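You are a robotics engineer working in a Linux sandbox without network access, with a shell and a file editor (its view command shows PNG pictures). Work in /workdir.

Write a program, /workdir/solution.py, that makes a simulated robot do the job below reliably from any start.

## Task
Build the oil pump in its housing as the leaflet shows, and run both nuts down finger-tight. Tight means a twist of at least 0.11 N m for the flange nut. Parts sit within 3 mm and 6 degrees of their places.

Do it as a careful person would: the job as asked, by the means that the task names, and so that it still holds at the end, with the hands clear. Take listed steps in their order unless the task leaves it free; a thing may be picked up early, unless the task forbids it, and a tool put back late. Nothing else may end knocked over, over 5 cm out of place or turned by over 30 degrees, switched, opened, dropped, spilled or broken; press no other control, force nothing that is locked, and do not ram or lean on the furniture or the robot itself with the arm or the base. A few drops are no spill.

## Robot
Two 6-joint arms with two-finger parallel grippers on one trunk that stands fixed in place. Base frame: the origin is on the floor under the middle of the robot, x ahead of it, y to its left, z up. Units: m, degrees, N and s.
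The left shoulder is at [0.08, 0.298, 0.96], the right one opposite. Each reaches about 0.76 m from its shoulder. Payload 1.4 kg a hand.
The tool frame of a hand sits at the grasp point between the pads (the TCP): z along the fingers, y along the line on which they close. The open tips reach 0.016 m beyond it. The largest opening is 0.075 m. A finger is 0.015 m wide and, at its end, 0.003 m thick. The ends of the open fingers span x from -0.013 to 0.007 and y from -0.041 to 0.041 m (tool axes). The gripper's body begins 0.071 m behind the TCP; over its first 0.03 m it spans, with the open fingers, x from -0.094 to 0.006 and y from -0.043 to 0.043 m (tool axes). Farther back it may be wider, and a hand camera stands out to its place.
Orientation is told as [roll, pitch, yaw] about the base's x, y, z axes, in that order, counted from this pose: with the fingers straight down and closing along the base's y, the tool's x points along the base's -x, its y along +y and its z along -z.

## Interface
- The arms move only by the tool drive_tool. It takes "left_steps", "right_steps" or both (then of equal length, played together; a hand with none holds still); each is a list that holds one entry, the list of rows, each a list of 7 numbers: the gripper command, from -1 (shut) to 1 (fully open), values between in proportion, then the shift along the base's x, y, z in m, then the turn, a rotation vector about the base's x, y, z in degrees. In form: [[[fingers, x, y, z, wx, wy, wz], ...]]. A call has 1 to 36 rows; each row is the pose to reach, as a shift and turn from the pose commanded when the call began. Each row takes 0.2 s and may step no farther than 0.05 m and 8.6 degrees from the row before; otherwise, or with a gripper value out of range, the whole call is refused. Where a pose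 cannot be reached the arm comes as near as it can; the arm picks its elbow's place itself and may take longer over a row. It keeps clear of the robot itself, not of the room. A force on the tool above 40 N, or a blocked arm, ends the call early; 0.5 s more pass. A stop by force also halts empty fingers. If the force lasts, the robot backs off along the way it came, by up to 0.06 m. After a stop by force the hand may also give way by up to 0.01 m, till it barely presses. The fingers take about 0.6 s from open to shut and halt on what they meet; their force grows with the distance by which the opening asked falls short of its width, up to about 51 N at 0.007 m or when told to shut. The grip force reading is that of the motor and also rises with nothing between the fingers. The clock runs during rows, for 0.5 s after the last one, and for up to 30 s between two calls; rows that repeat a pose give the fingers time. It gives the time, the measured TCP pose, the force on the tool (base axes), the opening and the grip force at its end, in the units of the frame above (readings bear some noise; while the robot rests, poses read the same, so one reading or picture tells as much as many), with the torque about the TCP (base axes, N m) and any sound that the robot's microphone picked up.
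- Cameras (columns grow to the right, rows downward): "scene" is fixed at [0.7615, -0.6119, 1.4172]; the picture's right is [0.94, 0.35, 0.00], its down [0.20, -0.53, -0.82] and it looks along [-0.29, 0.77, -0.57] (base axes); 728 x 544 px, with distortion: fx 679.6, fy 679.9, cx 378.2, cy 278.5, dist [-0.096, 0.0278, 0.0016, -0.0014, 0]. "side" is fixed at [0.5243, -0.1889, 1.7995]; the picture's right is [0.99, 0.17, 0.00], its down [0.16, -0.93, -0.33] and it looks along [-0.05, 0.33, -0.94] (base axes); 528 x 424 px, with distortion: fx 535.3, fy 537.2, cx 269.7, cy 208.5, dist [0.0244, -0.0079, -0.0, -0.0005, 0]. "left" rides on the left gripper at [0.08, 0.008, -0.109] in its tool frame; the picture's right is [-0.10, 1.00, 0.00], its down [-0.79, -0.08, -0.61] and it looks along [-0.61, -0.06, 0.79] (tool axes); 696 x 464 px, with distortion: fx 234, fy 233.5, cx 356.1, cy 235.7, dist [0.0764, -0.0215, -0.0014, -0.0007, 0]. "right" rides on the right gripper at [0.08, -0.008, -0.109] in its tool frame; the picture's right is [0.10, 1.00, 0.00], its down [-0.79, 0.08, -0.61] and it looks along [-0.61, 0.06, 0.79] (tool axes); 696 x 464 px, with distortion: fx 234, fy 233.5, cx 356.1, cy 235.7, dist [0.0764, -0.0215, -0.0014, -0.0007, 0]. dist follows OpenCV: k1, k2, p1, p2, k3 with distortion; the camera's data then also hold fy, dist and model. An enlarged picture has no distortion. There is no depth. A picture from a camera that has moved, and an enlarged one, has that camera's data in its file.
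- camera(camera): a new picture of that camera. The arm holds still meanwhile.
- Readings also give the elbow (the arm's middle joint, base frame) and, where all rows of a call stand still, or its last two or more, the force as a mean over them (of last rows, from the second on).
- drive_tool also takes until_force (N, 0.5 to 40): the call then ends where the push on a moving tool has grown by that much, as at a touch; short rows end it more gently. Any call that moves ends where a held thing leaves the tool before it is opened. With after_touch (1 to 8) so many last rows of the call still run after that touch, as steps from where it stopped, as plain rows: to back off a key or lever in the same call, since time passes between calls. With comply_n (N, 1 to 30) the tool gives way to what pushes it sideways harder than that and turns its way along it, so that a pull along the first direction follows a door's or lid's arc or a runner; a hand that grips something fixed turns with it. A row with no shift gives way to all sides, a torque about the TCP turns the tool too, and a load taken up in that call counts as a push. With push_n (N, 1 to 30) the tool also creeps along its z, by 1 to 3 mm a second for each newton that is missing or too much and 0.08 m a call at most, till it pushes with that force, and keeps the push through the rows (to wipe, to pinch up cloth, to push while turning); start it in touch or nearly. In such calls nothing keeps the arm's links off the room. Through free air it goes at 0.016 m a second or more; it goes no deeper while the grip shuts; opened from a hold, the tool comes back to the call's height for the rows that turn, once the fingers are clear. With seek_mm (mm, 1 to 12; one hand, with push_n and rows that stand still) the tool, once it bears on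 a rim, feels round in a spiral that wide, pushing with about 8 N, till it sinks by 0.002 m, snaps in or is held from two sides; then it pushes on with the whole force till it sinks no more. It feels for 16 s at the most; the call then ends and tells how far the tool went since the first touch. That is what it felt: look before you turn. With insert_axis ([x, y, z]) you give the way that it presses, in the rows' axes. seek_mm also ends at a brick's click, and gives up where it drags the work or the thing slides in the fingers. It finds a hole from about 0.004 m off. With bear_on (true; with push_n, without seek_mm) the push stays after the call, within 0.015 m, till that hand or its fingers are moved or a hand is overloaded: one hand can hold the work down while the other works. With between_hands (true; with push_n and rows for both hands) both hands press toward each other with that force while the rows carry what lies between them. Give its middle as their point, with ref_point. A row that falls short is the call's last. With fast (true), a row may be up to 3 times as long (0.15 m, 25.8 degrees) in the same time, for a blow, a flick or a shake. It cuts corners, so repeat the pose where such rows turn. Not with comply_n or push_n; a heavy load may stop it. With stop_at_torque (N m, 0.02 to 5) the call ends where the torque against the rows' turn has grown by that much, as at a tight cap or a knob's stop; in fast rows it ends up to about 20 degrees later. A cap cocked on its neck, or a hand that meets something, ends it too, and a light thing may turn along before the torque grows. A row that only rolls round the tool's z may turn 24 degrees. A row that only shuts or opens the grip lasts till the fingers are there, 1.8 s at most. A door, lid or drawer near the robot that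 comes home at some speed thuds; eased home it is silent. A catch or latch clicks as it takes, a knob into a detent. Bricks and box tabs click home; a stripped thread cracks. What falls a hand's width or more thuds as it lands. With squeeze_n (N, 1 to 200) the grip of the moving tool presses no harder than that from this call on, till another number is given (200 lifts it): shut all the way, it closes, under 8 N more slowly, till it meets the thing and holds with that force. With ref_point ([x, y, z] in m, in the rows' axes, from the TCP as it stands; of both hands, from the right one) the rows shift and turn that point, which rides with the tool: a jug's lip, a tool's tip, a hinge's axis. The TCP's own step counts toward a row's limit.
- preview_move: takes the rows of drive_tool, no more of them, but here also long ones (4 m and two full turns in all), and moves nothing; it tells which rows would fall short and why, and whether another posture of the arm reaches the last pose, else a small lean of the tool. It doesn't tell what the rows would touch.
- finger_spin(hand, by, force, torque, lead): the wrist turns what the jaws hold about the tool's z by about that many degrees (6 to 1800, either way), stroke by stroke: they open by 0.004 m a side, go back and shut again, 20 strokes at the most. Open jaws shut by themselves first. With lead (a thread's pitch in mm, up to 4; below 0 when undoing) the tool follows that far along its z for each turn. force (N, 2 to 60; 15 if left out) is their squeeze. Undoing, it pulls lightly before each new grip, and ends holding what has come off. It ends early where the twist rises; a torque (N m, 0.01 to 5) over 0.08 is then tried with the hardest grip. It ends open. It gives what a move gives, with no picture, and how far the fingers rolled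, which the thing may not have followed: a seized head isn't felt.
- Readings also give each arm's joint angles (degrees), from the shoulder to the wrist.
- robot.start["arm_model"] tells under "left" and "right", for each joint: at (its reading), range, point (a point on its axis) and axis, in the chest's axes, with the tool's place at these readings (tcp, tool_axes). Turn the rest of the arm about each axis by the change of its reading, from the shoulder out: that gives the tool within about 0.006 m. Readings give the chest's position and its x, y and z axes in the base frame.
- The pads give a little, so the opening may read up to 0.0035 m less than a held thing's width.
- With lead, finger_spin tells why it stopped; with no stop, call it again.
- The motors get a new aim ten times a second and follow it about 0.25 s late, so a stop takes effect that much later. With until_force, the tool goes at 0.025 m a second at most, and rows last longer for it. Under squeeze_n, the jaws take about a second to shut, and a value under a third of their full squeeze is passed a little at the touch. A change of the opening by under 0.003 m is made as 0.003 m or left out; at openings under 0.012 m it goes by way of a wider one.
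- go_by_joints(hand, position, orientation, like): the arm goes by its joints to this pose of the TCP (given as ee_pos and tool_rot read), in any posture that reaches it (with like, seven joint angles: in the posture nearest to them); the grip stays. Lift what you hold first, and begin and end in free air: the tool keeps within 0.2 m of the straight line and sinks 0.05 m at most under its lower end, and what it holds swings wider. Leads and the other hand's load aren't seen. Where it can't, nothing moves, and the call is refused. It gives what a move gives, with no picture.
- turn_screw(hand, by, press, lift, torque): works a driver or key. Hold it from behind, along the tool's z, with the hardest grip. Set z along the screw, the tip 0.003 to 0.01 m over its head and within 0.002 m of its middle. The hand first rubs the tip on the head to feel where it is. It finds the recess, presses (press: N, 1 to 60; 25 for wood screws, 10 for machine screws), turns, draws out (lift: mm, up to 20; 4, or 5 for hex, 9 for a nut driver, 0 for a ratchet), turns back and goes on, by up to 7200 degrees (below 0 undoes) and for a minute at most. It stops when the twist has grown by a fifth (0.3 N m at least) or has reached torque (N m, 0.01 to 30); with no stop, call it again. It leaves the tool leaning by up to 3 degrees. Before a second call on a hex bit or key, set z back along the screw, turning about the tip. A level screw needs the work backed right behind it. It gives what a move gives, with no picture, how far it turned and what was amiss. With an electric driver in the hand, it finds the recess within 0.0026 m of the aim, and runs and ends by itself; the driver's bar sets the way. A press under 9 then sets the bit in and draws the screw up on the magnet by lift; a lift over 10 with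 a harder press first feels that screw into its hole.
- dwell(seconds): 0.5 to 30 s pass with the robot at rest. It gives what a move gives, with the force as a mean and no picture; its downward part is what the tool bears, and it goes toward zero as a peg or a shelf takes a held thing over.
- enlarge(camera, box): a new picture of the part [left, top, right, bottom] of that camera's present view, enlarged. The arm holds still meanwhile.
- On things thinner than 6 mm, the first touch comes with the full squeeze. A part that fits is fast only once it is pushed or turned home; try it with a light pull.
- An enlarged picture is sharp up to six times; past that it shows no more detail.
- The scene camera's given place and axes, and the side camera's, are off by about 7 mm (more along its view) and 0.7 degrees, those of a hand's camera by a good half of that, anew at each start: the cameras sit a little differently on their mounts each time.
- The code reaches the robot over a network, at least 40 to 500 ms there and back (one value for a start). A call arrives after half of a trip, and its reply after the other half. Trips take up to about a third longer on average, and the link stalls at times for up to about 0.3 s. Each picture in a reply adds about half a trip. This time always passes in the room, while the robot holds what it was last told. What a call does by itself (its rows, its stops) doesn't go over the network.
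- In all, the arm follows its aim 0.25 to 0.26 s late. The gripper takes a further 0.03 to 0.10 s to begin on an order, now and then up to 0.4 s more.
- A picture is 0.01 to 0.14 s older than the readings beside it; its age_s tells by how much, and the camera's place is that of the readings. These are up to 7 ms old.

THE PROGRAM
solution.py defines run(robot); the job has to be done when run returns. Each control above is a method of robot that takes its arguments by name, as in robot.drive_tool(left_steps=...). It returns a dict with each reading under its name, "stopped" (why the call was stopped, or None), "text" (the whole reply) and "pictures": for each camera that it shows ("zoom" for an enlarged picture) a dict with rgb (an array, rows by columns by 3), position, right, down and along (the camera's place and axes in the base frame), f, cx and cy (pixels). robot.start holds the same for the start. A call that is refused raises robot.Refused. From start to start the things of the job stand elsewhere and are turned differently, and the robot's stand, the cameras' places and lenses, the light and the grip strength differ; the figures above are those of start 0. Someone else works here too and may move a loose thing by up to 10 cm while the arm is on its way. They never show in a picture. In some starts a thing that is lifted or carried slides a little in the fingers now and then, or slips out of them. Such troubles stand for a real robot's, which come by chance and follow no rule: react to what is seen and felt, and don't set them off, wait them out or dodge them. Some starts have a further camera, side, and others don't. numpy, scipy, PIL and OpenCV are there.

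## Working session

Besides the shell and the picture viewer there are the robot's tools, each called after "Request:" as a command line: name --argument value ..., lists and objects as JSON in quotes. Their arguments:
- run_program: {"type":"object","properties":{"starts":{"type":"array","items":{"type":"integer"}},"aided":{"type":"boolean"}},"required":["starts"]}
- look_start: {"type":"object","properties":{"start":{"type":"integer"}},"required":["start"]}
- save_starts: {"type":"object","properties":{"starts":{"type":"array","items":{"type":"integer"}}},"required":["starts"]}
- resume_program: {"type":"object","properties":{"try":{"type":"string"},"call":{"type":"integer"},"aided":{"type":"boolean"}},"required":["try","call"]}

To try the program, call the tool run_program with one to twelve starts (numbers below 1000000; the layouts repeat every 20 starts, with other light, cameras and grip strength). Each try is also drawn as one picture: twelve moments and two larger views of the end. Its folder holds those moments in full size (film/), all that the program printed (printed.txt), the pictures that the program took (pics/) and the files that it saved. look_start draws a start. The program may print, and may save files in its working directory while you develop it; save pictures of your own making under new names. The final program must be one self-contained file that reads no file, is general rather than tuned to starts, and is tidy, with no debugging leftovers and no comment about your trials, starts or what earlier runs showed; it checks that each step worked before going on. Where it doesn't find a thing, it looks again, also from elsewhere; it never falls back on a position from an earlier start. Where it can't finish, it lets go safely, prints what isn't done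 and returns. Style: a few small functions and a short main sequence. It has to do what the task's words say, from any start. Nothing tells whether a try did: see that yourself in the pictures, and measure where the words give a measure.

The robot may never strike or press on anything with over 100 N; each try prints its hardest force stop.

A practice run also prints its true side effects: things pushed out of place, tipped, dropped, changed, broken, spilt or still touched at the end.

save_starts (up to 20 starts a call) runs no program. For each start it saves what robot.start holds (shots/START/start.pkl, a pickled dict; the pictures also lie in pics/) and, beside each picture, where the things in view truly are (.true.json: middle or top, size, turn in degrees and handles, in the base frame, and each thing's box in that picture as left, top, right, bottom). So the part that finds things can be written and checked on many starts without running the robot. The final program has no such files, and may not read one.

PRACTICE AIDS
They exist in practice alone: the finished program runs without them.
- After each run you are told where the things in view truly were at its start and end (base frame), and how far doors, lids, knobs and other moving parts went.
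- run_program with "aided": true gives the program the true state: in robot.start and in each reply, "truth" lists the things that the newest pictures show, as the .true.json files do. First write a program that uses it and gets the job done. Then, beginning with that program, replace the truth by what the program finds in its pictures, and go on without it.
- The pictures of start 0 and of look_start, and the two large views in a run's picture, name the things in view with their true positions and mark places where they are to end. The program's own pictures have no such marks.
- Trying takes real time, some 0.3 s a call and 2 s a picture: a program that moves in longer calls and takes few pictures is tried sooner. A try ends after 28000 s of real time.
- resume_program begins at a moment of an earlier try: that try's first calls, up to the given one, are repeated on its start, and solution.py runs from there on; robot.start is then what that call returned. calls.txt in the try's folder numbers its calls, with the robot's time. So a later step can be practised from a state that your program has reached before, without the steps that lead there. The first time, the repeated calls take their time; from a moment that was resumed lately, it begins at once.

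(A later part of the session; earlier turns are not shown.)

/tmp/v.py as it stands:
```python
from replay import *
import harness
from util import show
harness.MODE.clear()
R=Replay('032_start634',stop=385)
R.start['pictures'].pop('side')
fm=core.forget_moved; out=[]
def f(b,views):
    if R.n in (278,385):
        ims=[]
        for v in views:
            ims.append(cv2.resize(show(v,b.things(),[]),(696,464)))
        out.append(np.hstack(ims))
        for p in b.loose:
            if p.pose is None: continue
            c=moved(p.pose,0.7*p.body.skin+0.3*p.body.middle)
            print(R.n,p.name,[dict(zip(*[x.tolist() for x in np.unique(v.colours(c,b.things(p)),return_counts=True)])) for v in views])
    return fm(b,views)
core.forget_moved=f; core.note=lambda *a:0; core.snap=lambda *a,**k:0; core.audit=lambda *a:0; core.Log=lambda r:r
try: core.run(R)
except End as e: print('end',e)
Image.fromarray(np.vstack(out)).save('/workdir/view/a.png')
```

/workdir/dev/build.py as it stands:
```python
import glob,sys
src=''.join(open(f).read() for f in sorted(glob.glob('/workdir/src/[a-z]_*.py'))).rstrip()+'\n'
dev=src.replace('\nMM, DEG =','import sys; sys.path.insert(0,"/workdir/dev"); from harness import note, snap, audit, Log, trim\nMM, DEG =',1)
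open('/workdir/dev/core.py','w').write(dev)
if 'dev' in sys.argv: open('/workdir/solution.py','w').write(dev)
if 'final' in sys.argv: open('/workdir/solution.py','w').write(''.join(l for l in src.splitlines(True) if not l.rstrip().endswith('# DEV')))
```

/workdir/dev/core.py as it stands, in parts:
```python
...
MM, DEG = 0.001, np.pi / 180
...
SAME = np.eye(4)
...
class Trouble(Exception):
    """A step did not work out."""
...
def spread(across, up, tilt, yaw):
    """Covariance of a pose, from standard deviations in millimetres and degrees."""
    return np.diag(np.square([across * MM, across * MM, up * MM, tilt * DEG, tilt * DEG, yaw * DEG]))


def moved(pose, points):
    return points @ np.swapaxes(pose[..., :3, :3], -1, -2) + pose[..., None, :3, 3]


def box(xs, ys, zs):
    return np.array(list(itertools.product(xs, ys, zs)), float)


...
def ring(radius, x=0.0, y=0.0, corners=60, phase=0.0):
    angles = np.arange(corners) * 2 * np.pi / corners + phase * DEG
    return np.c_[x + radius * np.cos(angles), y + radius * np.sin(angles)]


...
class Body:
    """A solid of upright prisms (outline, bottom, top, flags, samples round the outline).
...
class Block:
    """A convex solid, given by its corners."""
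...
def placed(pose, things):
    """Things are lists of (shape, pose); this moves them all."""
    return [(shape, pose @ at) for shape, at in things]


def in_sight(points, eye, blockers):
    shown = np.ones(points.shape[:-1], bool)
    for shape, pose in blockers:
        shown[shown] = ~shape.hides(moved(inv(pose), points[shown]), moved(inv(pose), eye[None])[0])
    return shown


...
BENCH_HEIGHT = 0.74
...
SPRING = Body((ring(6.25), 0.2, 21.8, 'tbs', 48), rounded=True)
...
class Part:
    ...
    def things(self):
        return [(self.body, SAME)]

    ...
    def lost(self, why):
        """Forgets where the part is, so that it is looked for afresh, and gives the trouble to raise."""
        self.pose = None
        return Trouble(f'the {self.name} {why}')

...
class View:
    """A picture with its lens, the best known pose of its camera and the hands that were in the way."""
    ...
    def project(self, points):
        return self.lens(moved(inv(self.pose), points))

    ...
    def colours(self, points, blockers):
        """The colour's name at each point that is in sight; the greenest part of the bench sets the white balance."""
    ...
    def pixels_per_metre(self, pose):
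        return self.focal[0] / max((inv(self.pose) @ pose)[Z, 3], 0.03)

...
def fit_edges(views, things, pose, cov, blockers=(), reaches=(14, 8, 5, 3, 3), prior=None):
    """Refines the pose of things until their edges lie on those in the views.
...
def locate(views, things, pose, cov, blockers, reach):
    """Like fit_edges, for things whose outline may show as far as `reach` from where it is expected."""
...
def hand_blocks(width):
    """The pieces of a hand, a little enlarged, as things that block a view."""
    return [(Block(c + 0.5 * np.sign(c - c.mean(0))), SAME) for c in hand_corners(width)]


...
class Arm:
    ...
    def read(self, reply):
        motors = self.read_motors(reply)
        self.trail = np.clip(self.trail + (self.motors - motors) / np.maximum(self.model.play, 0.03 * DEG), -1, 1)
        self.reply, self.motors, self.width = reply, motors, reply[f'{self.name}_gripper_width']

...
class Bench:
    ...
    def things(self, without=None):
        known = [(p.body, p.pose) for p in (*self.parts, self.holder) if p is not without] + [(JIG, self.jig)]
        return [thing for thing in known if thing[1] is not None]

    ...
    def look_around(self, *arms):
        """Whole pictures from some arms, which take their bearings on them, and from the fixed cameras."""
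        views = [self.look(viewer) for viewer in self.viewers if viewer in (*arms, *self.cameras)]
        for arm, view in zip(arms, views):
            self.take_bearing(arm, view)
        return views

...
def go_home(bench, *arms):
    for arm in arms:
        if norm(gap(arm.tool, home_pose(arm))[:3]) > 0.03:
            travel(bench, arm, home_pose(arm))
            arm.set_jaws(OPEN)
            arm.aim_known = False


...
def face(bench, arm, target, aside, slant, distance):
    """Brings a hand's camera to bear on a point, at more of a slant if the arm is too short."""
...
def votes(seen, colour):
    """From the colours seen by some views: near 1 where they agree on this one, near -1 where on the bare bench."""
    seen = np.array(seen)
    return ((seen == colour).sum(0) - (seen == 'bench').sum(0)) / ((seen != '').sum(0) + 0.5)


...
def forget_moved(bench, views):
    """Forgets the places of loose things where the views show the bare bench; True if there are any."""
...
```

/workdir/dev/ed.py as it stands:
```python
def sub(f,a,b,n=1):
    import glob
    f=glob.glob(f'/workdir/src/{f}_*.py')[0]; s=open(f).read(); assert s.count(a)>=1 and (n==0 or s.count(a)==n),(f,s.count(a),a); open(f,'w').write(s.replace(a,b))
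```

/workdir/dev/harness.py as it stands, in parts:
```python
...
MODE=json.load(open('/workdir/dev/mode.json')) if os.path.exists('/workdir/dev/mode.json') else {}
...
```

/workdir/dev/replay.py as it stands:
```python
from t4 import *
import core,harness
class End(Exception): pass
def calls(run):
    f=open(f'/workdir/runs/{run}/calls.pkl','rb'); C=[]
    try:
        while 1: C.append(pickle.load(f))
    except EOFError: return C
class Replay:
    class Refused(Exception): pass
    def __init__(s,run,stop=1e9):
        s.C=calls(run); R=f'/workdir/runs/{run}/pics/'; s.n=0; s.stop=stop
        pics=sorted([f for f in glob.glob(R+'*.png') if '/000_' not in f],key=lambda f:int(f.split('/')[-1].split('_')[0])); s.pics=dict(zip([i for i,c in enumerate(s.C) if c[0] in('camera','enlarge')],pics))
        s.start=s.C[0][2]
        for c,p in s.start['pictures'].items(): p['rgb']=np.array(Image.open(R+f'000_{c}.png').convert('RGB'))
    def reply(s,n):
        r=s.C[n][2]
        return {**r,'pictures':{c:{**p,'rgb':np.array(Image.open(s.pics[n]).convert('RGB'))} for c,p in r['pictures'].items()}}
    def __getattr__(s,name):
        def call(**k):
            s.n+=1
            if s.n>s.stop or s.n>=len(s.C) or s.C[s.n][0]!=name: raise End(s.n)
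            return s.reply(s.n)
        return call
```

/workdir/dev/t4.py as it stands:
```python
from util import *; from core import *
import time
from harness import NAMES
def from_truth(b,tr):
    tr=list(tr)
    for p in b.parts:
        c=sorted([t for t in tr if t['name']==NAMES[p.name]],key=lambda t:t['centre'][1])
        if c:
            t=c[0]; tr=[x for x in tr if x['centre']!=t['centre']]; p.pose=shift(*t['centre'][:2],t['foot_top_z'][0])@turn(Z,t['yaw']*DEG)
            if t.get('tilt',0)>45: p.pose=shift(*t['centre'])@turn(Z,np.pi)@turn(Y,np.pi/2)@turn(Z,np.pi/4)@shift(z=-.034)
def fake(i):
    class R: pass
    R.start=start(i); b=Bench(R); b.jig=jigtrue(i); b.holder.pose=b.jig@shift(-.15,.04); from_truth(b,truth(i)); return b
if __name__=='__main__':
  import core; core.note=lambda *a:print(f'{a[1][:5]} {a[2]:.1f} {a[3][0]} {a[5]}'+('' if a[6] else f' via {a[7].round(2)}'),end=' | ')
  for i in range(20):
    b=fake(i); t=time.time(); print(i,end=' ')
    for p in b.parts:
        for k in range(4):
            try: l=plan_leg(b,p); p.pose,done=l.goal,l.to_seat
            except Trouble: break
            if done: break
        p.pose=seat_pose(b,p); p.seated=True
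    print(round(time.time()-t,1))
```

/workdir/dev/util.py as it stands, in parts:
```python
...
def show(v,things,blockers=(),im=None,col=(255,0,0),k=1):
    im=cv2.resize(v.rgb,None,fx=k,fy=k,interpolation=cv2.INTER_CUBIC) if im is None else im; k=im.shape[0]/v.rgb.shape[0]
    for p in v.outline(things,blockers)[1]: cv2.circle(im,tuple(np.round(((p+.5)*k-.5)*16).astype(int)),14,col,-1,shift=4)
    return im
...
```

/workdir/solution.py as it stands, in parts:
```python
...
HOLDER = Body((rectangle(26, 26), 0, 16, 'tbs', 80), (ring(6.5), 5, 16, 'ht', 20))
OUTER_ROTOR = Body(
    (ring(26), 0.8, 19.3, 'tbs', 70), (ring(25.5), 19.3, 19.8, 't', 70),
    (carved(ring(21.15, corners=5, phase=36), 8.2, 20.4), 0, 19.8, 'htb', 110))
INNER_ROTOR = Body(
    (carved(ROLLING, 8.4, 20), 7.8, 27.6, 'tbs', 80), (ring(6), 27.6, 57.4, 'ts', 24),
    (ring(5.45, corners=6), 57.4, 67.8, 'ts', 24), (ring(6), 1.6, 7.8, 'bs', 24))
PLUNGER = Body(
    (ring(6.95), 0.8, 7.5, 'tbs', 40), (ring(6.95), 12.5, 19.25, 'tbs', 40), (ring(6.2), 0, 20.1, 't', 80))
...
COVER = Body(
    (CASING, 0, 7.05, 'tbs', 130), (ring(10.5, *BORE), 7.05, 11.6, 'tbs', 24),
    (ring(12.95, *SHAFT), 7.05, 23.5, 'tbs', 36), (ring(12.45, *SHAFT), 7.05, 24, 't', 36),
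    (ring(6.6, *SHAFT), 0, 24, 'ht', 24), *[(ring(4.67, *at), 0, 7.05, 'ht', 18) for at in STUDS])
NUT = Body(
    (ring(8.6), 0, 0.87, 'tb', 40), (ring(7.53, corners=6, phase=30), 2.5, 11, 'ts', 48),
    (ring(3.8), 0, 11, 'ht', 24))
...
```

View /workdir/view/a.png

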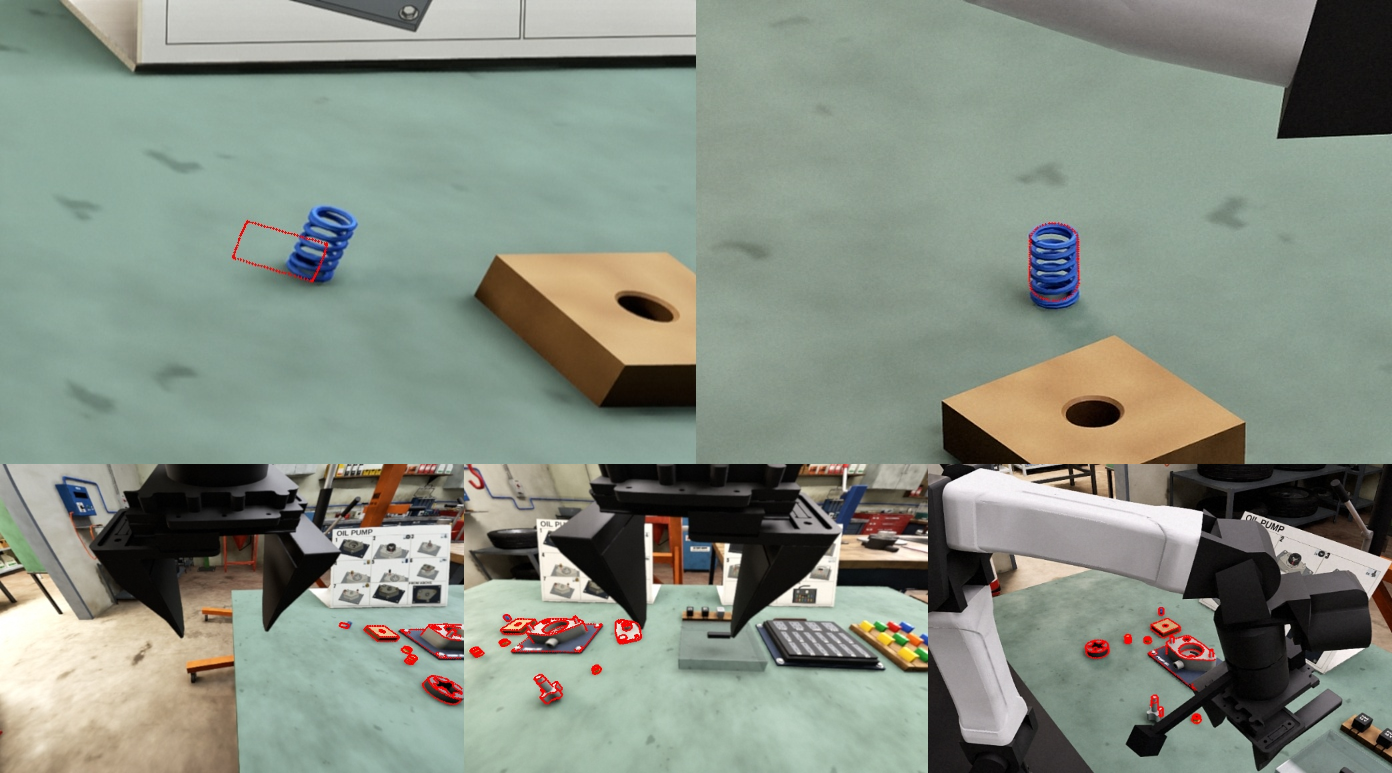

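```bash
cd /workdir/dev; sed -i "s/R.start\['pictures'\].pop('side')//" /tmp/v.py; PYTHONPATH=.:$PYTHONPATH python /tmp/v.py
```

```text
Setback: something has been moved
278 plunger [{'yellow': 168}, {'': 41, 'bench': 70, 'grey': 57}]
278 spring [{'': 91}, {'bench': 51, 'grey': 40}]
278 cover [{'grey': 850, 'wood': 1}, {'': 851}]
278 first nut [{'bench': 19, 'grey': 3, 'wood': 6, 'yellow': 96}, {'yellow': 124}]
278 second nut [{'': 124}, {'': 124}]
278 holder [{'': 90, 'grey': 2, 'wood': 362, 'yellow': 12}, {'bench': 305, 'grey': 161}]
Setback: something has been moved
Setback: something has been moved
Setback: something has been moved
Setback: something has been moved
385 spring [{'blue': 76, 'navy': 15}, {'bench': 52, 'grey': 39}]
385 cover [{'': 851}, {'': 851}]
385 first nut [{'': 124}, {'yellow': 124}]
385 second nut [{'': 124}, {'': 124}]
385 holder [{'': 466}, {'bench': 288, 'grey': 178}]
Setback: something has been moved
end 386
```

View /workdir/view/a.png

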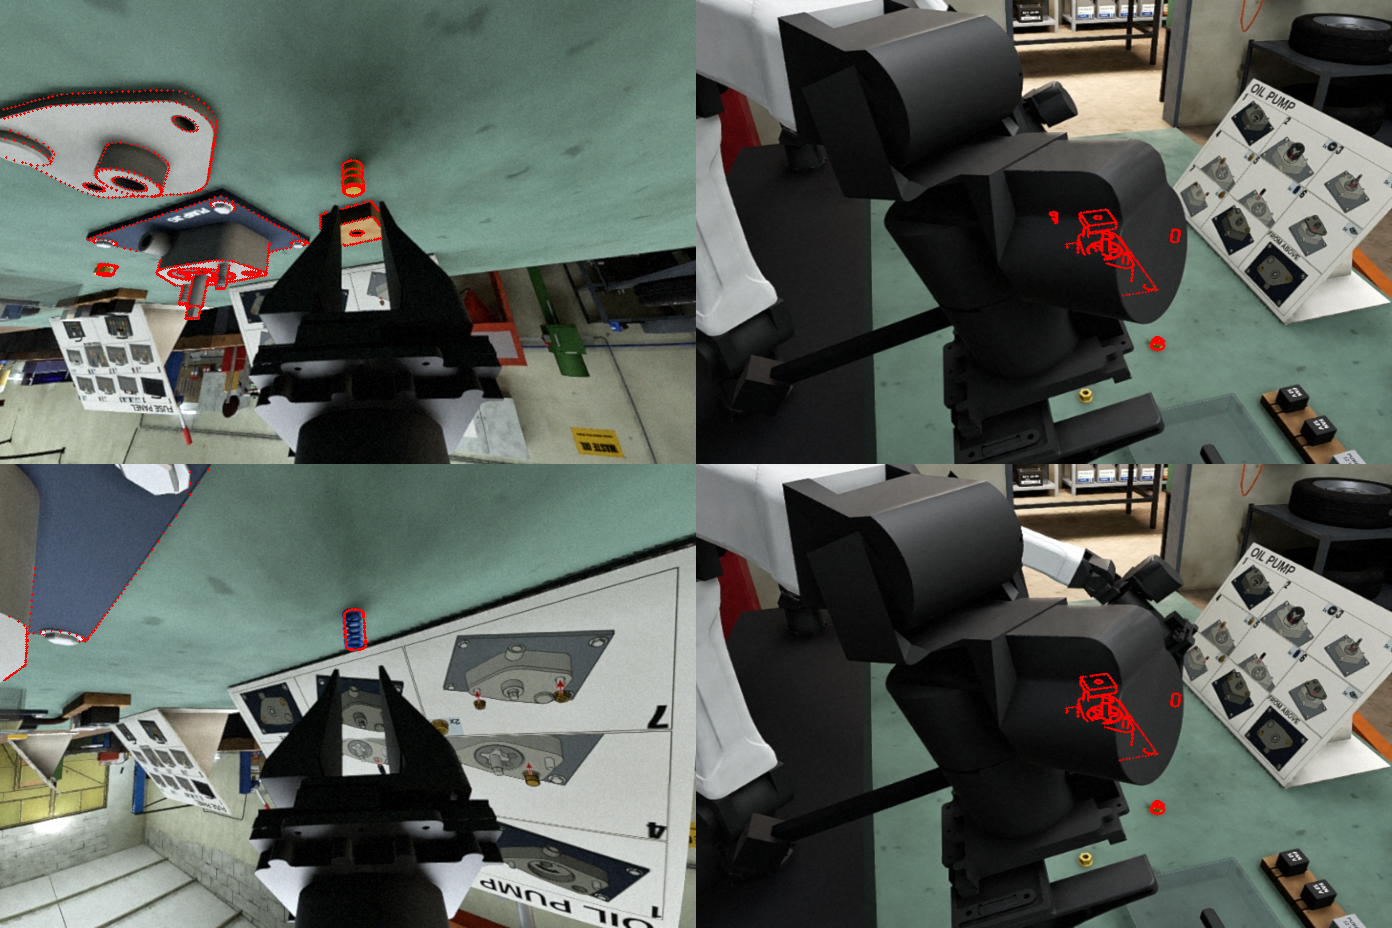

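```bash
cd /workdir/dev; rm -rf src32; cp -r ../src src32; cat ed.py; cat > /tmp/e.py <<'E'
from ed import sub
sub('d','''FINGER = np.array(''','''LIMBS = [Block(box(xs, (-42, 42), zs))  # upper arm, forearm and wrist, each in the frame of its joint
         for xs, zs in (((-38, 38), (-38, 302)), ((-38, 283), (15, 98)), ((-38, 90), (-112, 0)))]
FINGER = np.array(''')
sub('d','''    def take_over(self):''','''    def blocks(self):
        """The arm as things that block a view; its camera comes last."""
        frames = self.model.frames(self.state)
        return [*zip(LIMBS, frames[1:]), *placed(frames[6], hand_blocks(self.width + self.holds * MM))]

    def take_over(self):''')
sub('e','''        for arm in self.arms:
            view.hands += placed(arm.tool, hand_blocks(arm.width + arm.holds * MM)[:-1 if arm is viewer else None])
''','''        view.arms = [block for arm in self.arms for block in arm.blocks()[:-1 if arm is viewer else None]]
''')
sub('c','''and the hands that were in the way''','''and the arms that were in the way''')
sub('c','''self.hands, self.cache = [], {}''','''self.arms, self.cache = [], {}''')
sub('c','''[*self.hands, *things, *blockers]''','''[*self.arms, *things, *blockers]''')
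sub('c','''    def tints(self, points):
        """Red to green, blue to green and green at some points, as logarithms, and which points are in the picture."""
''','''    def tints(self, points, blockers=()):
        """Red to green, blue to green and green at some points, as logarithms, and which points are in sight."""
''')
sub('c','''        return np.stack([r - g, b - g, g], -1), self.frames(pixels)
''','''        shown = self.frames(pixels) & in_sight(points, self.pose[:3, 3], [*self.arms, *blockers])
        return np.stack([r - g, b - g, g], -1), shown
''')
sub('c','''        ground, framed = self.tints(box(np.arange(0.25, 0.7, 0.01), np.arange(-0.4, 0.5, 0.01), [BENCH_HEIGHT]))
        greenest = np.argsort(ground[:, :2].sum(1) + 9 * ~framed)[:framed.sum() // 2 + 1]
        tints, framed = self.tints(points)
''','''        ground, shown = self.tints(box(np.arange(0.25, 0.7, 0.01), np.arange(-0.4, 0.5, 0.01), [BENCH_HEIGHT]))
        greenest = np.argsort(ground[:, :2].sum(1) + 9 * ~shown)[:shown.sum() // 2 + 1]
        tints, shown = self.tints(points, blockers)
''')
sub('c','''np.where(framed & in_sight(points, self.pose[:3, 3], [*self.hands, *blockers]), names, '')''','''np.where(shown, names, '')''')
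sub('f','''view.pose, view.hands =''','''view.pose, view.arms =''')
sub('g','''close.hands = []''','''close.arms = []''')
sub('g','''    fits = max(([locate([view], things, pose, spread(20, 0.5, 1, 8), blockers, reach) for view in views]
                for pose in ranked[:3]), key''','''    standing, lying = ([pose for pose in ranked if (pose[Z, Z] > 0.5) == upright][:3] for upright in (True, False))
    fits = max(([locate([view], things, pose, spread(20, 0.5, 1, 8), blockers, reach) for view in views]
                for pose in standing + lying), key''')
E
PYTHONPATH=.:$PYTHONPATH python /tmp/e.py; python build.py dev; grep -n "\.hands" *.py | grep -v "^core[0-9A]" | grep -v final28 | cut -c1-140
```

```text
def sub(f,a,b,n=1):
    import glob
    f=glob.glob(f'/workdir/src/{f}_*.py')[0]; s=open(f).read(); assert s.count(a)>=1 and (n==0 or s.count(a)==n),(f,s.count(a),a); open(f,'w').write(s.replace(a,b))
bear5.py:16:        v=st['view']; P=v.pose; H=v.hands; b=bench_of(st); O=[]; J=shift(*b.jig[:3,3])
bear5.py:18:            D=J@twist(rng.normal(size=6)*np.r_[[2.5*MM]*3,[0.4*DEG]*3]*(k>0))@inv(J); v.pose=D@P; v.hands=placed(D,H); Q=[]; cor
t10.py:12:            for a in b.arms: v.hands+=placed(a.tool,hand_blocks(a.width))
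```

```bash
cd /workdir/dev; cat > /tmp/v.py <<'E'
from replay import *
import harness
harness.MODE.clear()
out=[]
for run,at in (('032_start634',(58,68,187,278)),('032_start9',(58,157))):
    R=Replay(run,stop=max(at)+3)
    if not hasattr(core,'fm0'): core.fm0=core.forget_moved
    def f(b,views):
        if any(abs(R.n-a)<3 for a in at):
            v=views[-1]; ys,xs=np.mgrid[0:v.size[1]:3,0:v.size[0]:3]
            pts=np.stack([(xs-v.centre[0])/v.focal[0],(ys-v.centre[1])/v.focal[1],np.ones(xs.shape)],-1).reshape(-1,3)*2.5
            pts=moved(v.pose,pts); hid=~in_sight(pts,v.pose[:3,3],v.arms); im=v.rgb.copy()
            px=v.project(pts[hid]).round().astype(int); px=px[v.frames(px)]; im[px[:,1],px[:,0]]=(255,0,0)
            out.append(cv2.resize(im,(600,448),interpolation=cv2.INTER_AREA))
            print(run,R.n,[(p.name,round(votes([v.colours(moved(p.pose,0.7*p.body.skin+0.3*p.body.middle),b.things(p)) for v in views],p.colour).mean(),2)) for p in b.loose if p.pose is not None])
        return core.fm0(b,views)
    core.forget_moved=f; core.note=lambda *a:print(*a) if a[0]=='recognise' else 0; core.snap=lambda *a,**k:0; core.audit=lambda *a:0; core.Log=lambda r:r
    try: core.run(R)
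    except End as e: print('end',e)
while len(out)%3: out.append(out[0]*0)
Image.fromarray(np.vstack([np.hstack(out[i:i+3]) for i in range(0,len(out),3)])).save('/workdir/view/a.png')
E
PYTHONPATH=.:$PYTHONPATH python /tmp/v.py | sed 's/np.float64//g'
```

```text
recognise 107 [0.84] [[530.0, -5.0, 740.0]]
recognise 38 [0.88, 0.91] [[568.0, 148.0, 740.0], [569.0, 145.0, 740.0]]
recognise 64 [0.3, 0.15] [[651.0, -56.0, 740.0], [659.0, -40.0, 740.0]]
recognise 28 [0.95, 0.94] [[653.0, -47.0, 740.0], [652.0, -44.0, 740.0]]
recognise 40 [0.41, 0.25] [[648.0, -22.0, 740.0], [628.0, -51.0, 740.0]]
recognise 64 [0.84] [[426.0, 67.0, 740.0]]
recognise 40 [0.44] [[425.0, 73.0, 740.0]]
recognise 40 [0.82] [[517.0, 179.0, 753.0]]
recognise 12 [0.55, 0.58] [[680.0, 56.0, 740.0], [682.0, 54.0, 740.0]]
recognise 10 [0.43] [[582.0, 215.0, 740.0]]
recognise 12 [0.91] [[572.0, 222.0, 740.0]]
recognise 10 [0.94] [[542.0, -205.0, 740.0]]
recognise 10 [0.93] [[423.0, -274.0, 740.0]]
032_start634 58 [('outer rotor', (0.8)), ('inner rotor', (0.67)), ('plunger', (0.0)), ('cover', (0.61)), ('first nut', (0.66)), ('second nut', (0.57)), ('holder', (0.72))]
recognise 12 [0.73, 0.72] [[682.0, 54.0, 740.0], [681.0, 54.0, 740.0]]
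032_start634 68 [('outer rotor', (0.77)), ('inner rotor', (0.67)), ('plunger', (0.68)), ('spring', (0.37)), ('cover', (0.67)), ('first nut', (0.67)), ('second nut', (0.56)), ('holder', (0.57))]
032_start634 187 [('inner rotor', (0.67)), ('plunger', (0.67)), ('spring', (0.22)), ('cover', (0.57)), ('first nut', (0.65)), ('second nut', (0.0)), ('holder', (0.47))]
recognise 40 [0.0] [[365.0, 197.0, 740.0]]
recognise 40 [0.0] [[258.0, -314.0, 740.0]]
recognise 40 [0.24] [[157.0, -118.0, 753.0]]
end 217
recognise 107 [0.92] [[537.0, -124.0, 740.0]]
recognise 38 [0.95, 0.88] [[580.0, 24.0, 740.0], [578.0, 26.0, 740.0]]
recognise 64 [0.31, 0.18] [[381.0, 49.0, 740.0], [400.0, 44.0, 740.0]]
recognise 40 [0.37, 0.32] [[360.0, 56.0, 753.0], [360.0, 48.0, 753.0]]
recognise 28 [0.91, 0.96] [[396.0, 43.0, 740.0], [394.0, 45.0, 740.0]]
recognise 64 [0.83] [[575.0, -295.0, 740.0]]
recognise 40 [0.3] [[561.0, -279.0, 753.0]]
recognise 40 [0.89, 0.88] [[367.0, -223.0, 740.0], [367.0, -223.0, 740.0]]
recognise 12 [0.0, 0.0] [[616.0, 94.0, 740.0], [616.0, 94.0, 740.0]]
recognise 10 [0.4, 0.35] [[483.0, 23.0, 740.0], [474.0, 38.0, 740.0]]
recognise 12 [0.92, 0.95] [[476.0, 35.0, 740.0], [474.0, 37.0, 740.0]]
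recognise 10 [0.97, 0.96] [[513.0, 10.0, 740.0], [513.0, 8.0, 740.0]]
recognise 10 [0.96, 0.97] [[428.0, -273.0, 740.0], [427.0, -272.0, 740.0]]
end 58
```

View /workdir/view/a.png

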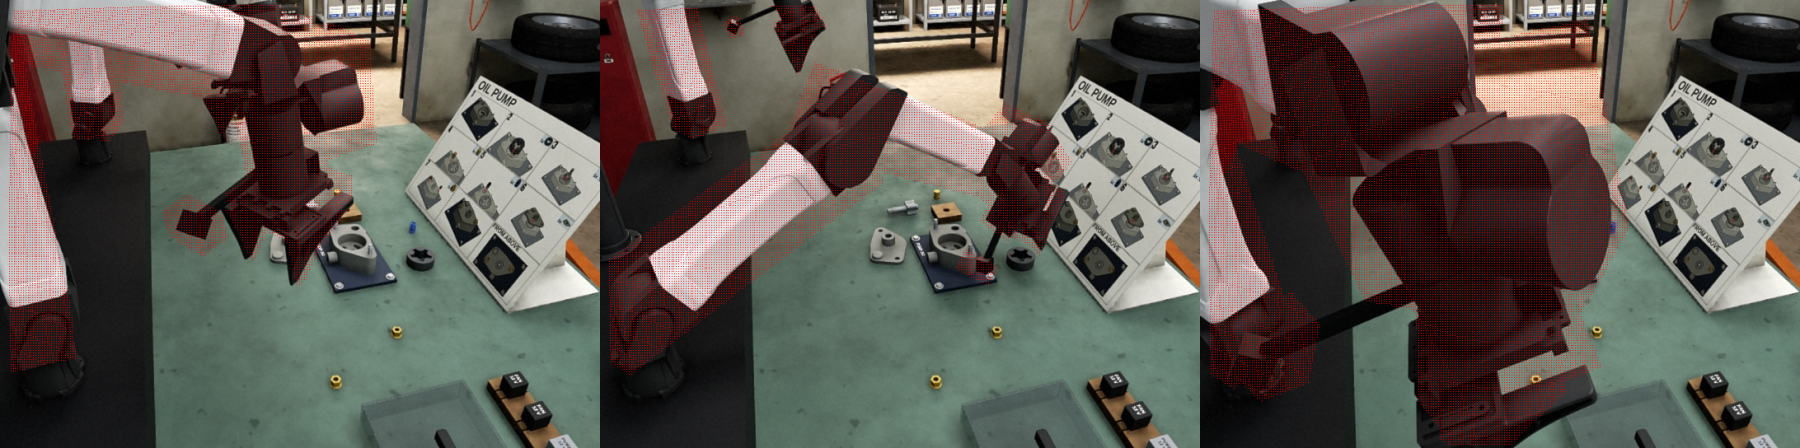

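```bash
cd /workdir/dev; cat > /tmp/e.py <<'E'
from ed import sub
sub('d','''box(xs, (-42, 42), zs)''','''box(xs, (-38, 38), zs)''')
sub('d','''((-38, 38), (-38, 302)), ((-38, 283), (15, 98)), ((-38, 90), (-112, 0))''','''((-35, 35), (-35, 300)), ((-20, 280), (28, 95)), ((-35, 88), (-110, 0))''')
sub('b','''    tried: tuple = ()  # tool poses of earlier goes at it
''','''    tried: tuple = ()  # tool poses of earlier goes at it
    losses: int = 0
''')
sub('b','''        self.pose = None
        return Trouble''','''        self.pose, self.losses = None, self.losses + 1
        return Trouble''')
sub('g','''    """Checks that the loose things are where they were, and looks for those that are not, also from nearer by."""
    for ahead, enough in (None, 0.7), (0.42, 0.65), (0.6, 0.55):
        for arm in bench.arms if ahead else ():
            face(bench, arm, np.array([ahead, 0.2 * arm.sign, BENCH_HEIGHT]), -20, 30, 0.36)
''','''    """Checks that the loose things are where they were, and looks for those that are not, also from nearer by.

    For a part that keeps getting lost, the search begins from another place.
    """
    for ahead, enough in zip(np.roll((0, 0.42, 0.6), -(wanted.losses // 2)), (0.7, 0.65, 0.55)):
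        for arm in bench.arms:
            if ahead:
                face(bench, arm, np.array([ahead, 0.2 * arm.sign, BENCH_HEIGHT]), -20, 30, 0.36)
            else:
                go_home(bench, arm)
''')
sub('g','''        raise Trouble(f'the {wanted.name} is not to be seen')''','''        raise wanted.lost('is not to be seen')''')
sub('i','''    if forget_moved(bench, bench.look_around(arm)):
''','''    views = bench.look_around(arm)
    if len(part.tried) < 7 and forget_moved(bench, views):  # an alarm that comes at every go is a false one
''')
E
PYTHONPATH=.:$PYTHONPATH python /tmp/e.py; python build.py dev
cat > /tmp/v.py <<'E'
from replay import *
import harness
harness.MODE.clear()
R=Replay('032_start9',stop=56)
print([(i,c[1].get('camera')) for i,c in enumerate(R.C[:56]) if c[0]=='enlarge'])
en=R.enlarge
def enlarge(**k):
    r=en(**k)
    if R.C[R.n][1]['camera']!=k['camera']:
        print('mismatch',R.n,k['camera'],R.C[R.n][1]['camera'])
        if R.n in (48,49): return R.reply(97-R.n)
    return r
R.enlarge=enlarge
core.note=lambda *a:print(*a) if a[0]=='recognise' else 0; core.snap=lambda *a,**k:0; core.audit=lambda *a:0; core.Log=lambda r:r
try: core.run(R)
except End as e: print('end',e)
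E
PYTHONPATH=.:$PYTHONPATH python /tmp/v.py | sed 's/np.float64//g'
```

```text
[(2, 'scene'), (11, 'left'), (25, 'right'), (37, 'scene'), (41, 'left'), (42, 'scene'), (43, 'left'), (44, 'scene'), (45, 'right'), (46, 'scene'), (47, 'right'), (48, 'left'), (49, 'scene'), (50, 'left'), (51, 'scene'), (52, 'right'), (53, 'scene'), (54, 'right'), (55, 'scene')]
recognise 107 [0.92] [[537.0, -124.0, 740.0]]
recognise 38 [0.95, 0.88] [[580.0, 24.0, 740.0], [578.0, 26.0, 740.0]]
recognise 64 [0.31, 0.18] [[381.0, 49.0, 740.0], [400.0, 44.0, 740.0]]
recognise 40 [0.37, 0.32] [[360.0, 56.0, 753.0], [360.0, 48.0, 753.0]]
recognise 28 [0.91, 0.96] [[396.0, 43.0, 740.0], [394.0, 45.0, 740.0]]
recognise 64 [0.83] [[575.0, -295.0, 740.0]]
recognise 40 [0.3] [[561.0, -279.0, 753.0]]
recognise 40 [0.89, 0.88] [[367.0, -223.0, 740.0], [367.0, -223.0, 740.0]]
recognise 12 [0.45, 0.8] [[623.0, 82.0, 746.0], [617.0, 94.0, 746.0]]
recognise 10 [0.4, 0.35] [[483.0, 23.0, 740.0], [474.0, 38.0, 740.0]]
recognise 12 [0.92, 0.95] [[476.0, 35.0, 740.0], [474.0, 37.0, 740.0]]
recognise 10 [0.97, 0.96] [[513.0, 10.0, 740.0], [513.0, 8.0, 740.0]]
recognise 10 [0.96, 0.97] [[428.0, -273.0, 740.0], [427.0, -272.0, 740.0]]
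end 57
```

```bash
cd /workdir/dev; cat > /tmp/v.py <<'E'
from replay import *
import harness
from util import show
harness.MODE.clear()
out=[]
for run,stop in (('032_start9',49),('032_start634',47)):
    R=Replay(run,stop=stop)
    if not hasattr(core,'rc0'): core.rc0=core.recognise
    def rc(bench,views,body,guesses):
        if body is SPRING:
            things, blockers, reach = [(body, SAME)], bench.things(), min(0.8 * body.radius + 5 * MM, 0.06)
            for v in views:
                f=locate([v],things,guesses[0],spread(20,.5,1,8),blockers,reach); print(run,f.quality,f.pose[:3,3],guesses[0][:3,3],v.pixels_per_metre(f.pose))
                im=show(v,[(body,f.pose)],[]); c=v.project(moved(f.pose,body.middle[None]))[0].astype(int)
                im=np.pad(im,((80,80),(80,80),(0,0)))[c[1]:c[1]+160,c[0]:c[0]+160]
                out.append(cv2.resize(im,(420,420),interpolation=cv2.INTER_CUBIC))
        return core.rc0(bench,views,body,guesses)
    core.recognise=rc
    core.note=lambda *a:0; core.snap=lambda *a,**k:0; core.audit=lambda *a:0; core.Log=lambda r:r
    try: core.run(R)
    except End as e: print('end',e)
Image.fromarray(np.hstack(out)).save('/workdir/view/a.png')
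E
PYTHONPATH=.:$PYTHONPATH python /tmp/v.py | sed 's/np.float64//g'
```

```text
032_start9 0.59 [0.62 0.09 0.74] [0.62 0.09 0.74] 3086.9911220677527
032_start9 0.63 [0.62 0.09 0.74] [0.62 0.09 0.74] 4087.8616841281582
end 50
032_start634 0.55 [0.68 0.06 0.74] [0.68 0.05 0.74] 2780.291936255713
032_start634 0.58 [0.68 0.05 0.74] [0.68 0.05 0.74] 2734.694289617734
end 48
```

View /workdir/view/a.png

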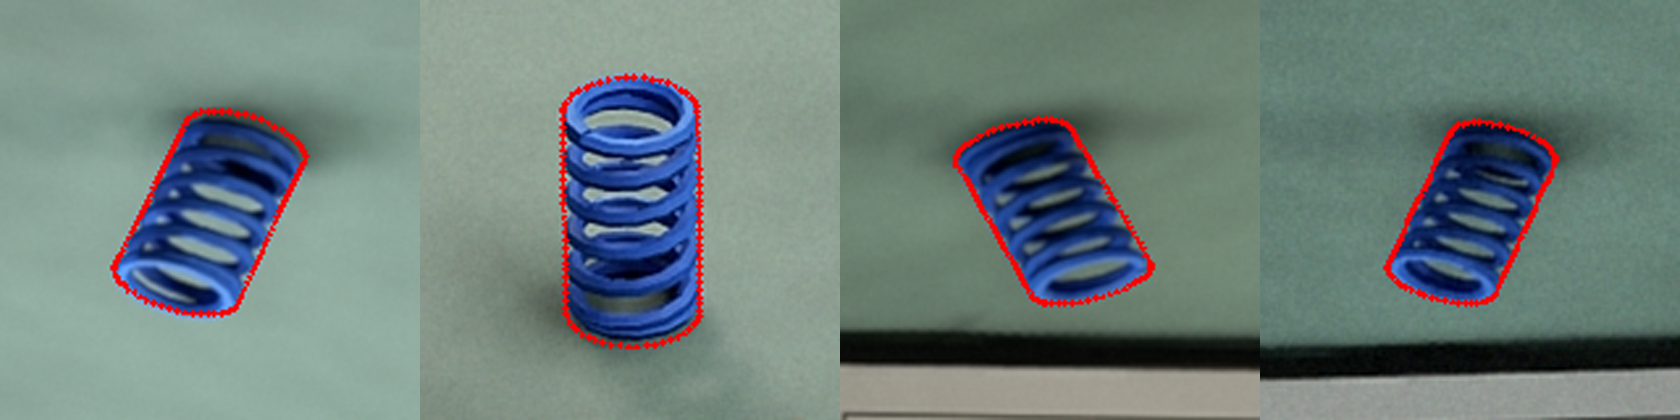

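```bash
cd /workdir/dev; nproc; ls ../runs | sed 's/_.*//' | uniq -c | tr '\n' ' '; grep -lE "AT (spring|plunger) .* (8[0-9]|9[0-9])\.[0-9]$" ../runs/*/log.txt; cat > /tmp/col.py <<'E'
from replay import *
import harness,importlib.util,sys,os
from multiprocessing import Pool
harness.MODE.clear()
def one(run):
    spec=importlib.util.spec_from_file_location('s'+run,f'/workdir/runs/{run}/solution.py'); m=importlib.util.module_from_spec(spec); sys.modules['s'+run]=m; spec.loader.exec_module(m)
    last=max([int(l[1:].split()[0]) for l in open(f'/workdir/runs/{run}/log.txt') if 'recognise' in l])
    R=Replay(run,stop=last); out=[]; rc0=m.recognise
    def rc(bench,views,body,guesses):
        r=rc0(bench,views,body,guesses)
        nm=lambda b:[k for k in 'JIG HOLDER OUTER_ROTOR INNER_ROTOR PLUNGER SPRING COVER NUT'.split() if getattr(m,k) is b][0]
        if nm(body) in('SPRING','PLUNGER','INNER_ROTOR'):
            out.append(dict(run=run,n=R.n,body=nm(body),views=[{k:v for k,v in vars(v).items() if k not in('cache','hands','arms')}|dict(arms=[(b.faces,p) for b,p in getattr(v,'hands',None) or v.arms]) for v in views],guesses=guesses,things=[(nm(b),p) for b,p in bench.things()],res=r))
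        return r
    m.recognise=rc; m.note=lambda *a:0; m.snap=lambda *a,**k:0; m.audit=lambda *a:0; m.Log=lambda r:r; m.print=lambda *a:0
    try: m.run(R)
    except End as e: pass
    except Exception as e: print(run,repr(e))
    return out
runs=[r for r in sorted(os.listdir('/workdir/runs')) if r[:3] in sys.argv[1:] and os.path.exists(f'/workdir/runs/{r}/calls.pkl')]
with Pool(4) as p: D=sum(p.map(one,runs,1),[])
pickle.dump(D,open('/tmp/recog.pkl','wb')); print(len(D))
E
time OMP_NUM_THREADS=1 OPENBLAS_NUM_THREADS=1 PYTHONPATH=.:$PYTHONPATH timeout 570 python /tmp/col.py 027 030 032
```

```text
2
      1 002       1 004       3 005       1 006       2 007       4 008       2 009       5 010       3 011       4 012       8 013       6 014      10 015       1 016      12 017       6 018       6 019       2 020       8 021       2 022       6 023      12 024       5 025      12 026      12 027      12 028       2 029      12 030       1 031      10 032 ../runs/021_start302/log.txt
../runs/023_start322/log.txt
../runs/023_start327/log.txt
../runs/023_start329/log.txt
../runs/023_start336/log.txt
../runs/023_start338/log.txt
../runs/024_start408/log.txt
../runs/025_start327/log.txt
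../runs/025_start400/log.txt
../runs/025_start408/log.txt
../runs/025_start419/log.txt
../runs/025_start500/log.txt
../runs/032_start630/log.txt
../runs/032_start9/log.txt
real	9m30.049s
user	0m0.843s
sys	0m0.244s
```

```bash
cd /workdir/dev; grep -E "AT (spring|plunger)|recognise 12|TROUBLE" ../runs/032_start630/log.txt | cut -c1-140 | head -30
python - <<'E'
s=open('/tmp/col.py').read()
s=s.replace("if 'recognise' in l])","if 'recognise 12' in l and (run in LY or int(l[1:].split()[0])<90)]+[0])")
s=s.replace("def one(run):","LY='023_start322 023_start327 023_start329 023_start336 023_start338 024_start408 025_start327 025_start400 025_start408 025_start419 025_start500 032_start630'.split()\ndef one(run):")
s=s.replace("    return out\n","    pickle.dump(out,open(f'/tmp/recog/{run}.pkl','wb')); print(run,len(out),flush=True); return []\n")
s=s.replace("if r[:3] in sys.argv[1:] and os.path.exists(f'/workdir/runs/{r}/calls.pkl')]","if r[:3] in sys.argv[1:] and r not in LY and os.path.exists(f'/workdir/runs/{r}/calls.pkl')][::-1]+LY[::-1]").replace('Pool(4)','Pool(2)')
open('/tmp/col.py','w').write(s)
E
mkdir -p /tmp/recog; (OMP_NUM_THREADS=1 OPENBLAS_NUM_THREADS=1 PYTHONPATH=.:$PYTHONPATH nohup python /tmp/col.py 030 032 > /tmp/col.out 2>&1 &) ; sleep 420; cat /tmp/col.out
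```

```text
[48 81] recognise 12 [0.59, 0.87] [[557.0, 113.0, 746.0], [558.0, 112.0, 746.0]]
[49 81] recognise 12 [0.36] [[379.0, -299.0, 747.0]]
[50 81] recognise 12 [0.89] [[437.0, -224.0, 740.0]]
[52 81]   AT plunger [100.6, -87.1, 10.3] 89.3 0.0
[52 81]   AT spring [-245.0, 36.9, 6.2] -111.7 90.3
[98 170]   AT plunger [100.6, -87.1, 10.3] 89.3 0.0
[98 170]   AT spring [-245.0, 36.9, 6.2] -111.7 90.3
[149 259]   AT plunger [100.6, -87.1, 10.3] 89.3 0.0
[149 259]   AT spring [-245.0, 36.9, 6.2] -111.7 90.3
[205 358]   AT spring [-245.0, 36.9, 6.2] -111.7 90.3
[210 375] TROUBLE the spring is not where it was
[217 385] recognise 12 [0.68, 0.79] [[562.0, 116.0, 740.0], [560.0, 117.0, 740.0]]
[217 385]   AT spring [-239.9, 35.5, 11.0] 92.0 0.3
032_start9 5
032_start634 6
032_start625 6
032_start532 6
032_start531 7
032_start418 6
032_start509 5
032_start411 6
032_start414 8
030_start638 6
030_start636 5
030_start635 5
030_start634 5
030_start630 6
030_start627 5
030_start628 6
030_start625 5
030_start624 5
030_start622 5
030_start620 6
030_start614 12
032_start630 7
multiprocessing.pool.RemoteTraceback: 
"""
Traceback (most recent call last):
  File "/tmp/col.py", line 9, in one
    R=Replay(run,stop=last); out=[]; rc0=m.recognise
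  File "/workdir/dev/replay.py", line 15, in __init__
    for c,p in s.start['pictures'].items(): p['rgb']=np.array(Image.open(R+f'000_{c}.png').convert('RGB'))
                                                              ~~~~~~~~~~^^^^^^^^^^^^^^^^^^
FileNotFoundError: [Errno 2] No such file or directory: '/workdir/runs/025_start500/pics/000_scene.png'
"""

The above exception was the direct cause of the following exception:

Traceback (most recent call last):
  File "/tmp/col.py", line 22, in <module>
    with Pool(2) as p: D=sum(p.map(one,runs,1),[])
                             ~~~~~^^^^^^^^^^^^
FileNotFoundError: [Errno 2] No such file or directory: '/workdir/runs/025_start500/pics/000_scene.png'
```

```bash
cd /workdir/dev; df -h /workdir | tail -1; for r in 023_start322 023_start327 023_start329 023_start336 023_start338 024_start408 025_start327 025_start400 025_start408 025_start419; do ls ../runs/$r/pics 2>/dev/null | wc -l; done | tr '\n' ' '; cat > rg.py <<'E'
from t4 import *
import core
def load(body):
    D=[]
    for f in sorted(glob.glob('/tmp/recog/*.pkl')):
        for d in pickle.load(open(f,'rb')):
            if d['body']!=body: continue
            V=[]
            for s in d['views']:
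                v=View.__new__(View); v.__dict__.update(s); v.cache={}; A=[]
                for fc,p in s['arms']: b=Block.__new__(Block); b.faces=fc; A.append((b,p))
                v.arms=A; V.append(v)
            d['views']=V; d['things']=[(getattr(core,n),p) for n,p in d['things']]; D.append(d)
    return D
E
cat > /tmp/s.py <<'E'
from rg import *
D=[d for d in load('SPRING') if d['res'][0]>0.5]; print(len(D))
cov=spread(20,.5,1,8); S=[]
for d in D:
    for v in d['views']: S.append((v,locate([v],[(SPRING,SAME)],d['guesses'][0],cov,d['things'],0.015).pose,d['things'])); v.arms=[]
for r in 6.05,6.25,6.4:
  for lo,hi in (0.2,21.8),(0.4,21.6),(0.6,21.4),(0.8,21.2),(1.0,21.0):
    B=Body((ring(r),lo,hi,'tbs',48),rounded=True)
    q=np.array([fit_edges([v],[(B,SAME)],p,cov,(),(4,3,3)).quality for v,p,t in S]); print(r,lo,hi,q.mean().round(3),np.percentile(q,[0,10,50]).round(2))
E
PYTHONPATH=.:$PYTHONPATH python /tmp/s.py
```

```text
/dev/vda        252G  9.7G   72G  12% /
0 0 0 0 0 0 0 0 0 0 25
6.05 0.2 21.8 0.75 [0.5  0.61 0.75]
6.05 0.4 21.6 0.78 [0.5  0.63 0.8 ]
6.05 0.6 21.4 0.761 [0.52 0.59 0.78]
6.05 0.8 21.2 0.69 [0.36 0.53 0.7 ]
6.05 1.0 21.0 0.673 [0.48 0.55 0.65]
6.25 0.2 21.8 0.748 [0.52 0.55 0.74]
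6.25 0.4 21.6 0.799 [0.57 0.64 0.8 ]
6.25 0.6 21.4 0.821 [0.62 0.67 0.82]
6.25 0.8 21.2 0.806 [0.5  0.62 0.81]
6.25 1.0 21.0 0.769 [0.55 0.6  0.73]
6.4 0.2 21.8 0.654 [0.33 0.41 0.65]
6.4 0.4 21.6 0.698 [0.4  0.43 0.71]
6.4 0.6 21.4 0.724 [0.45 0.54 0.7 ]
6.4 0.8 21.2 0.741 [0.41 0.51 0.76]
6.4 1.0 21.0 0.711 [0.44 0.48 0.67]
```

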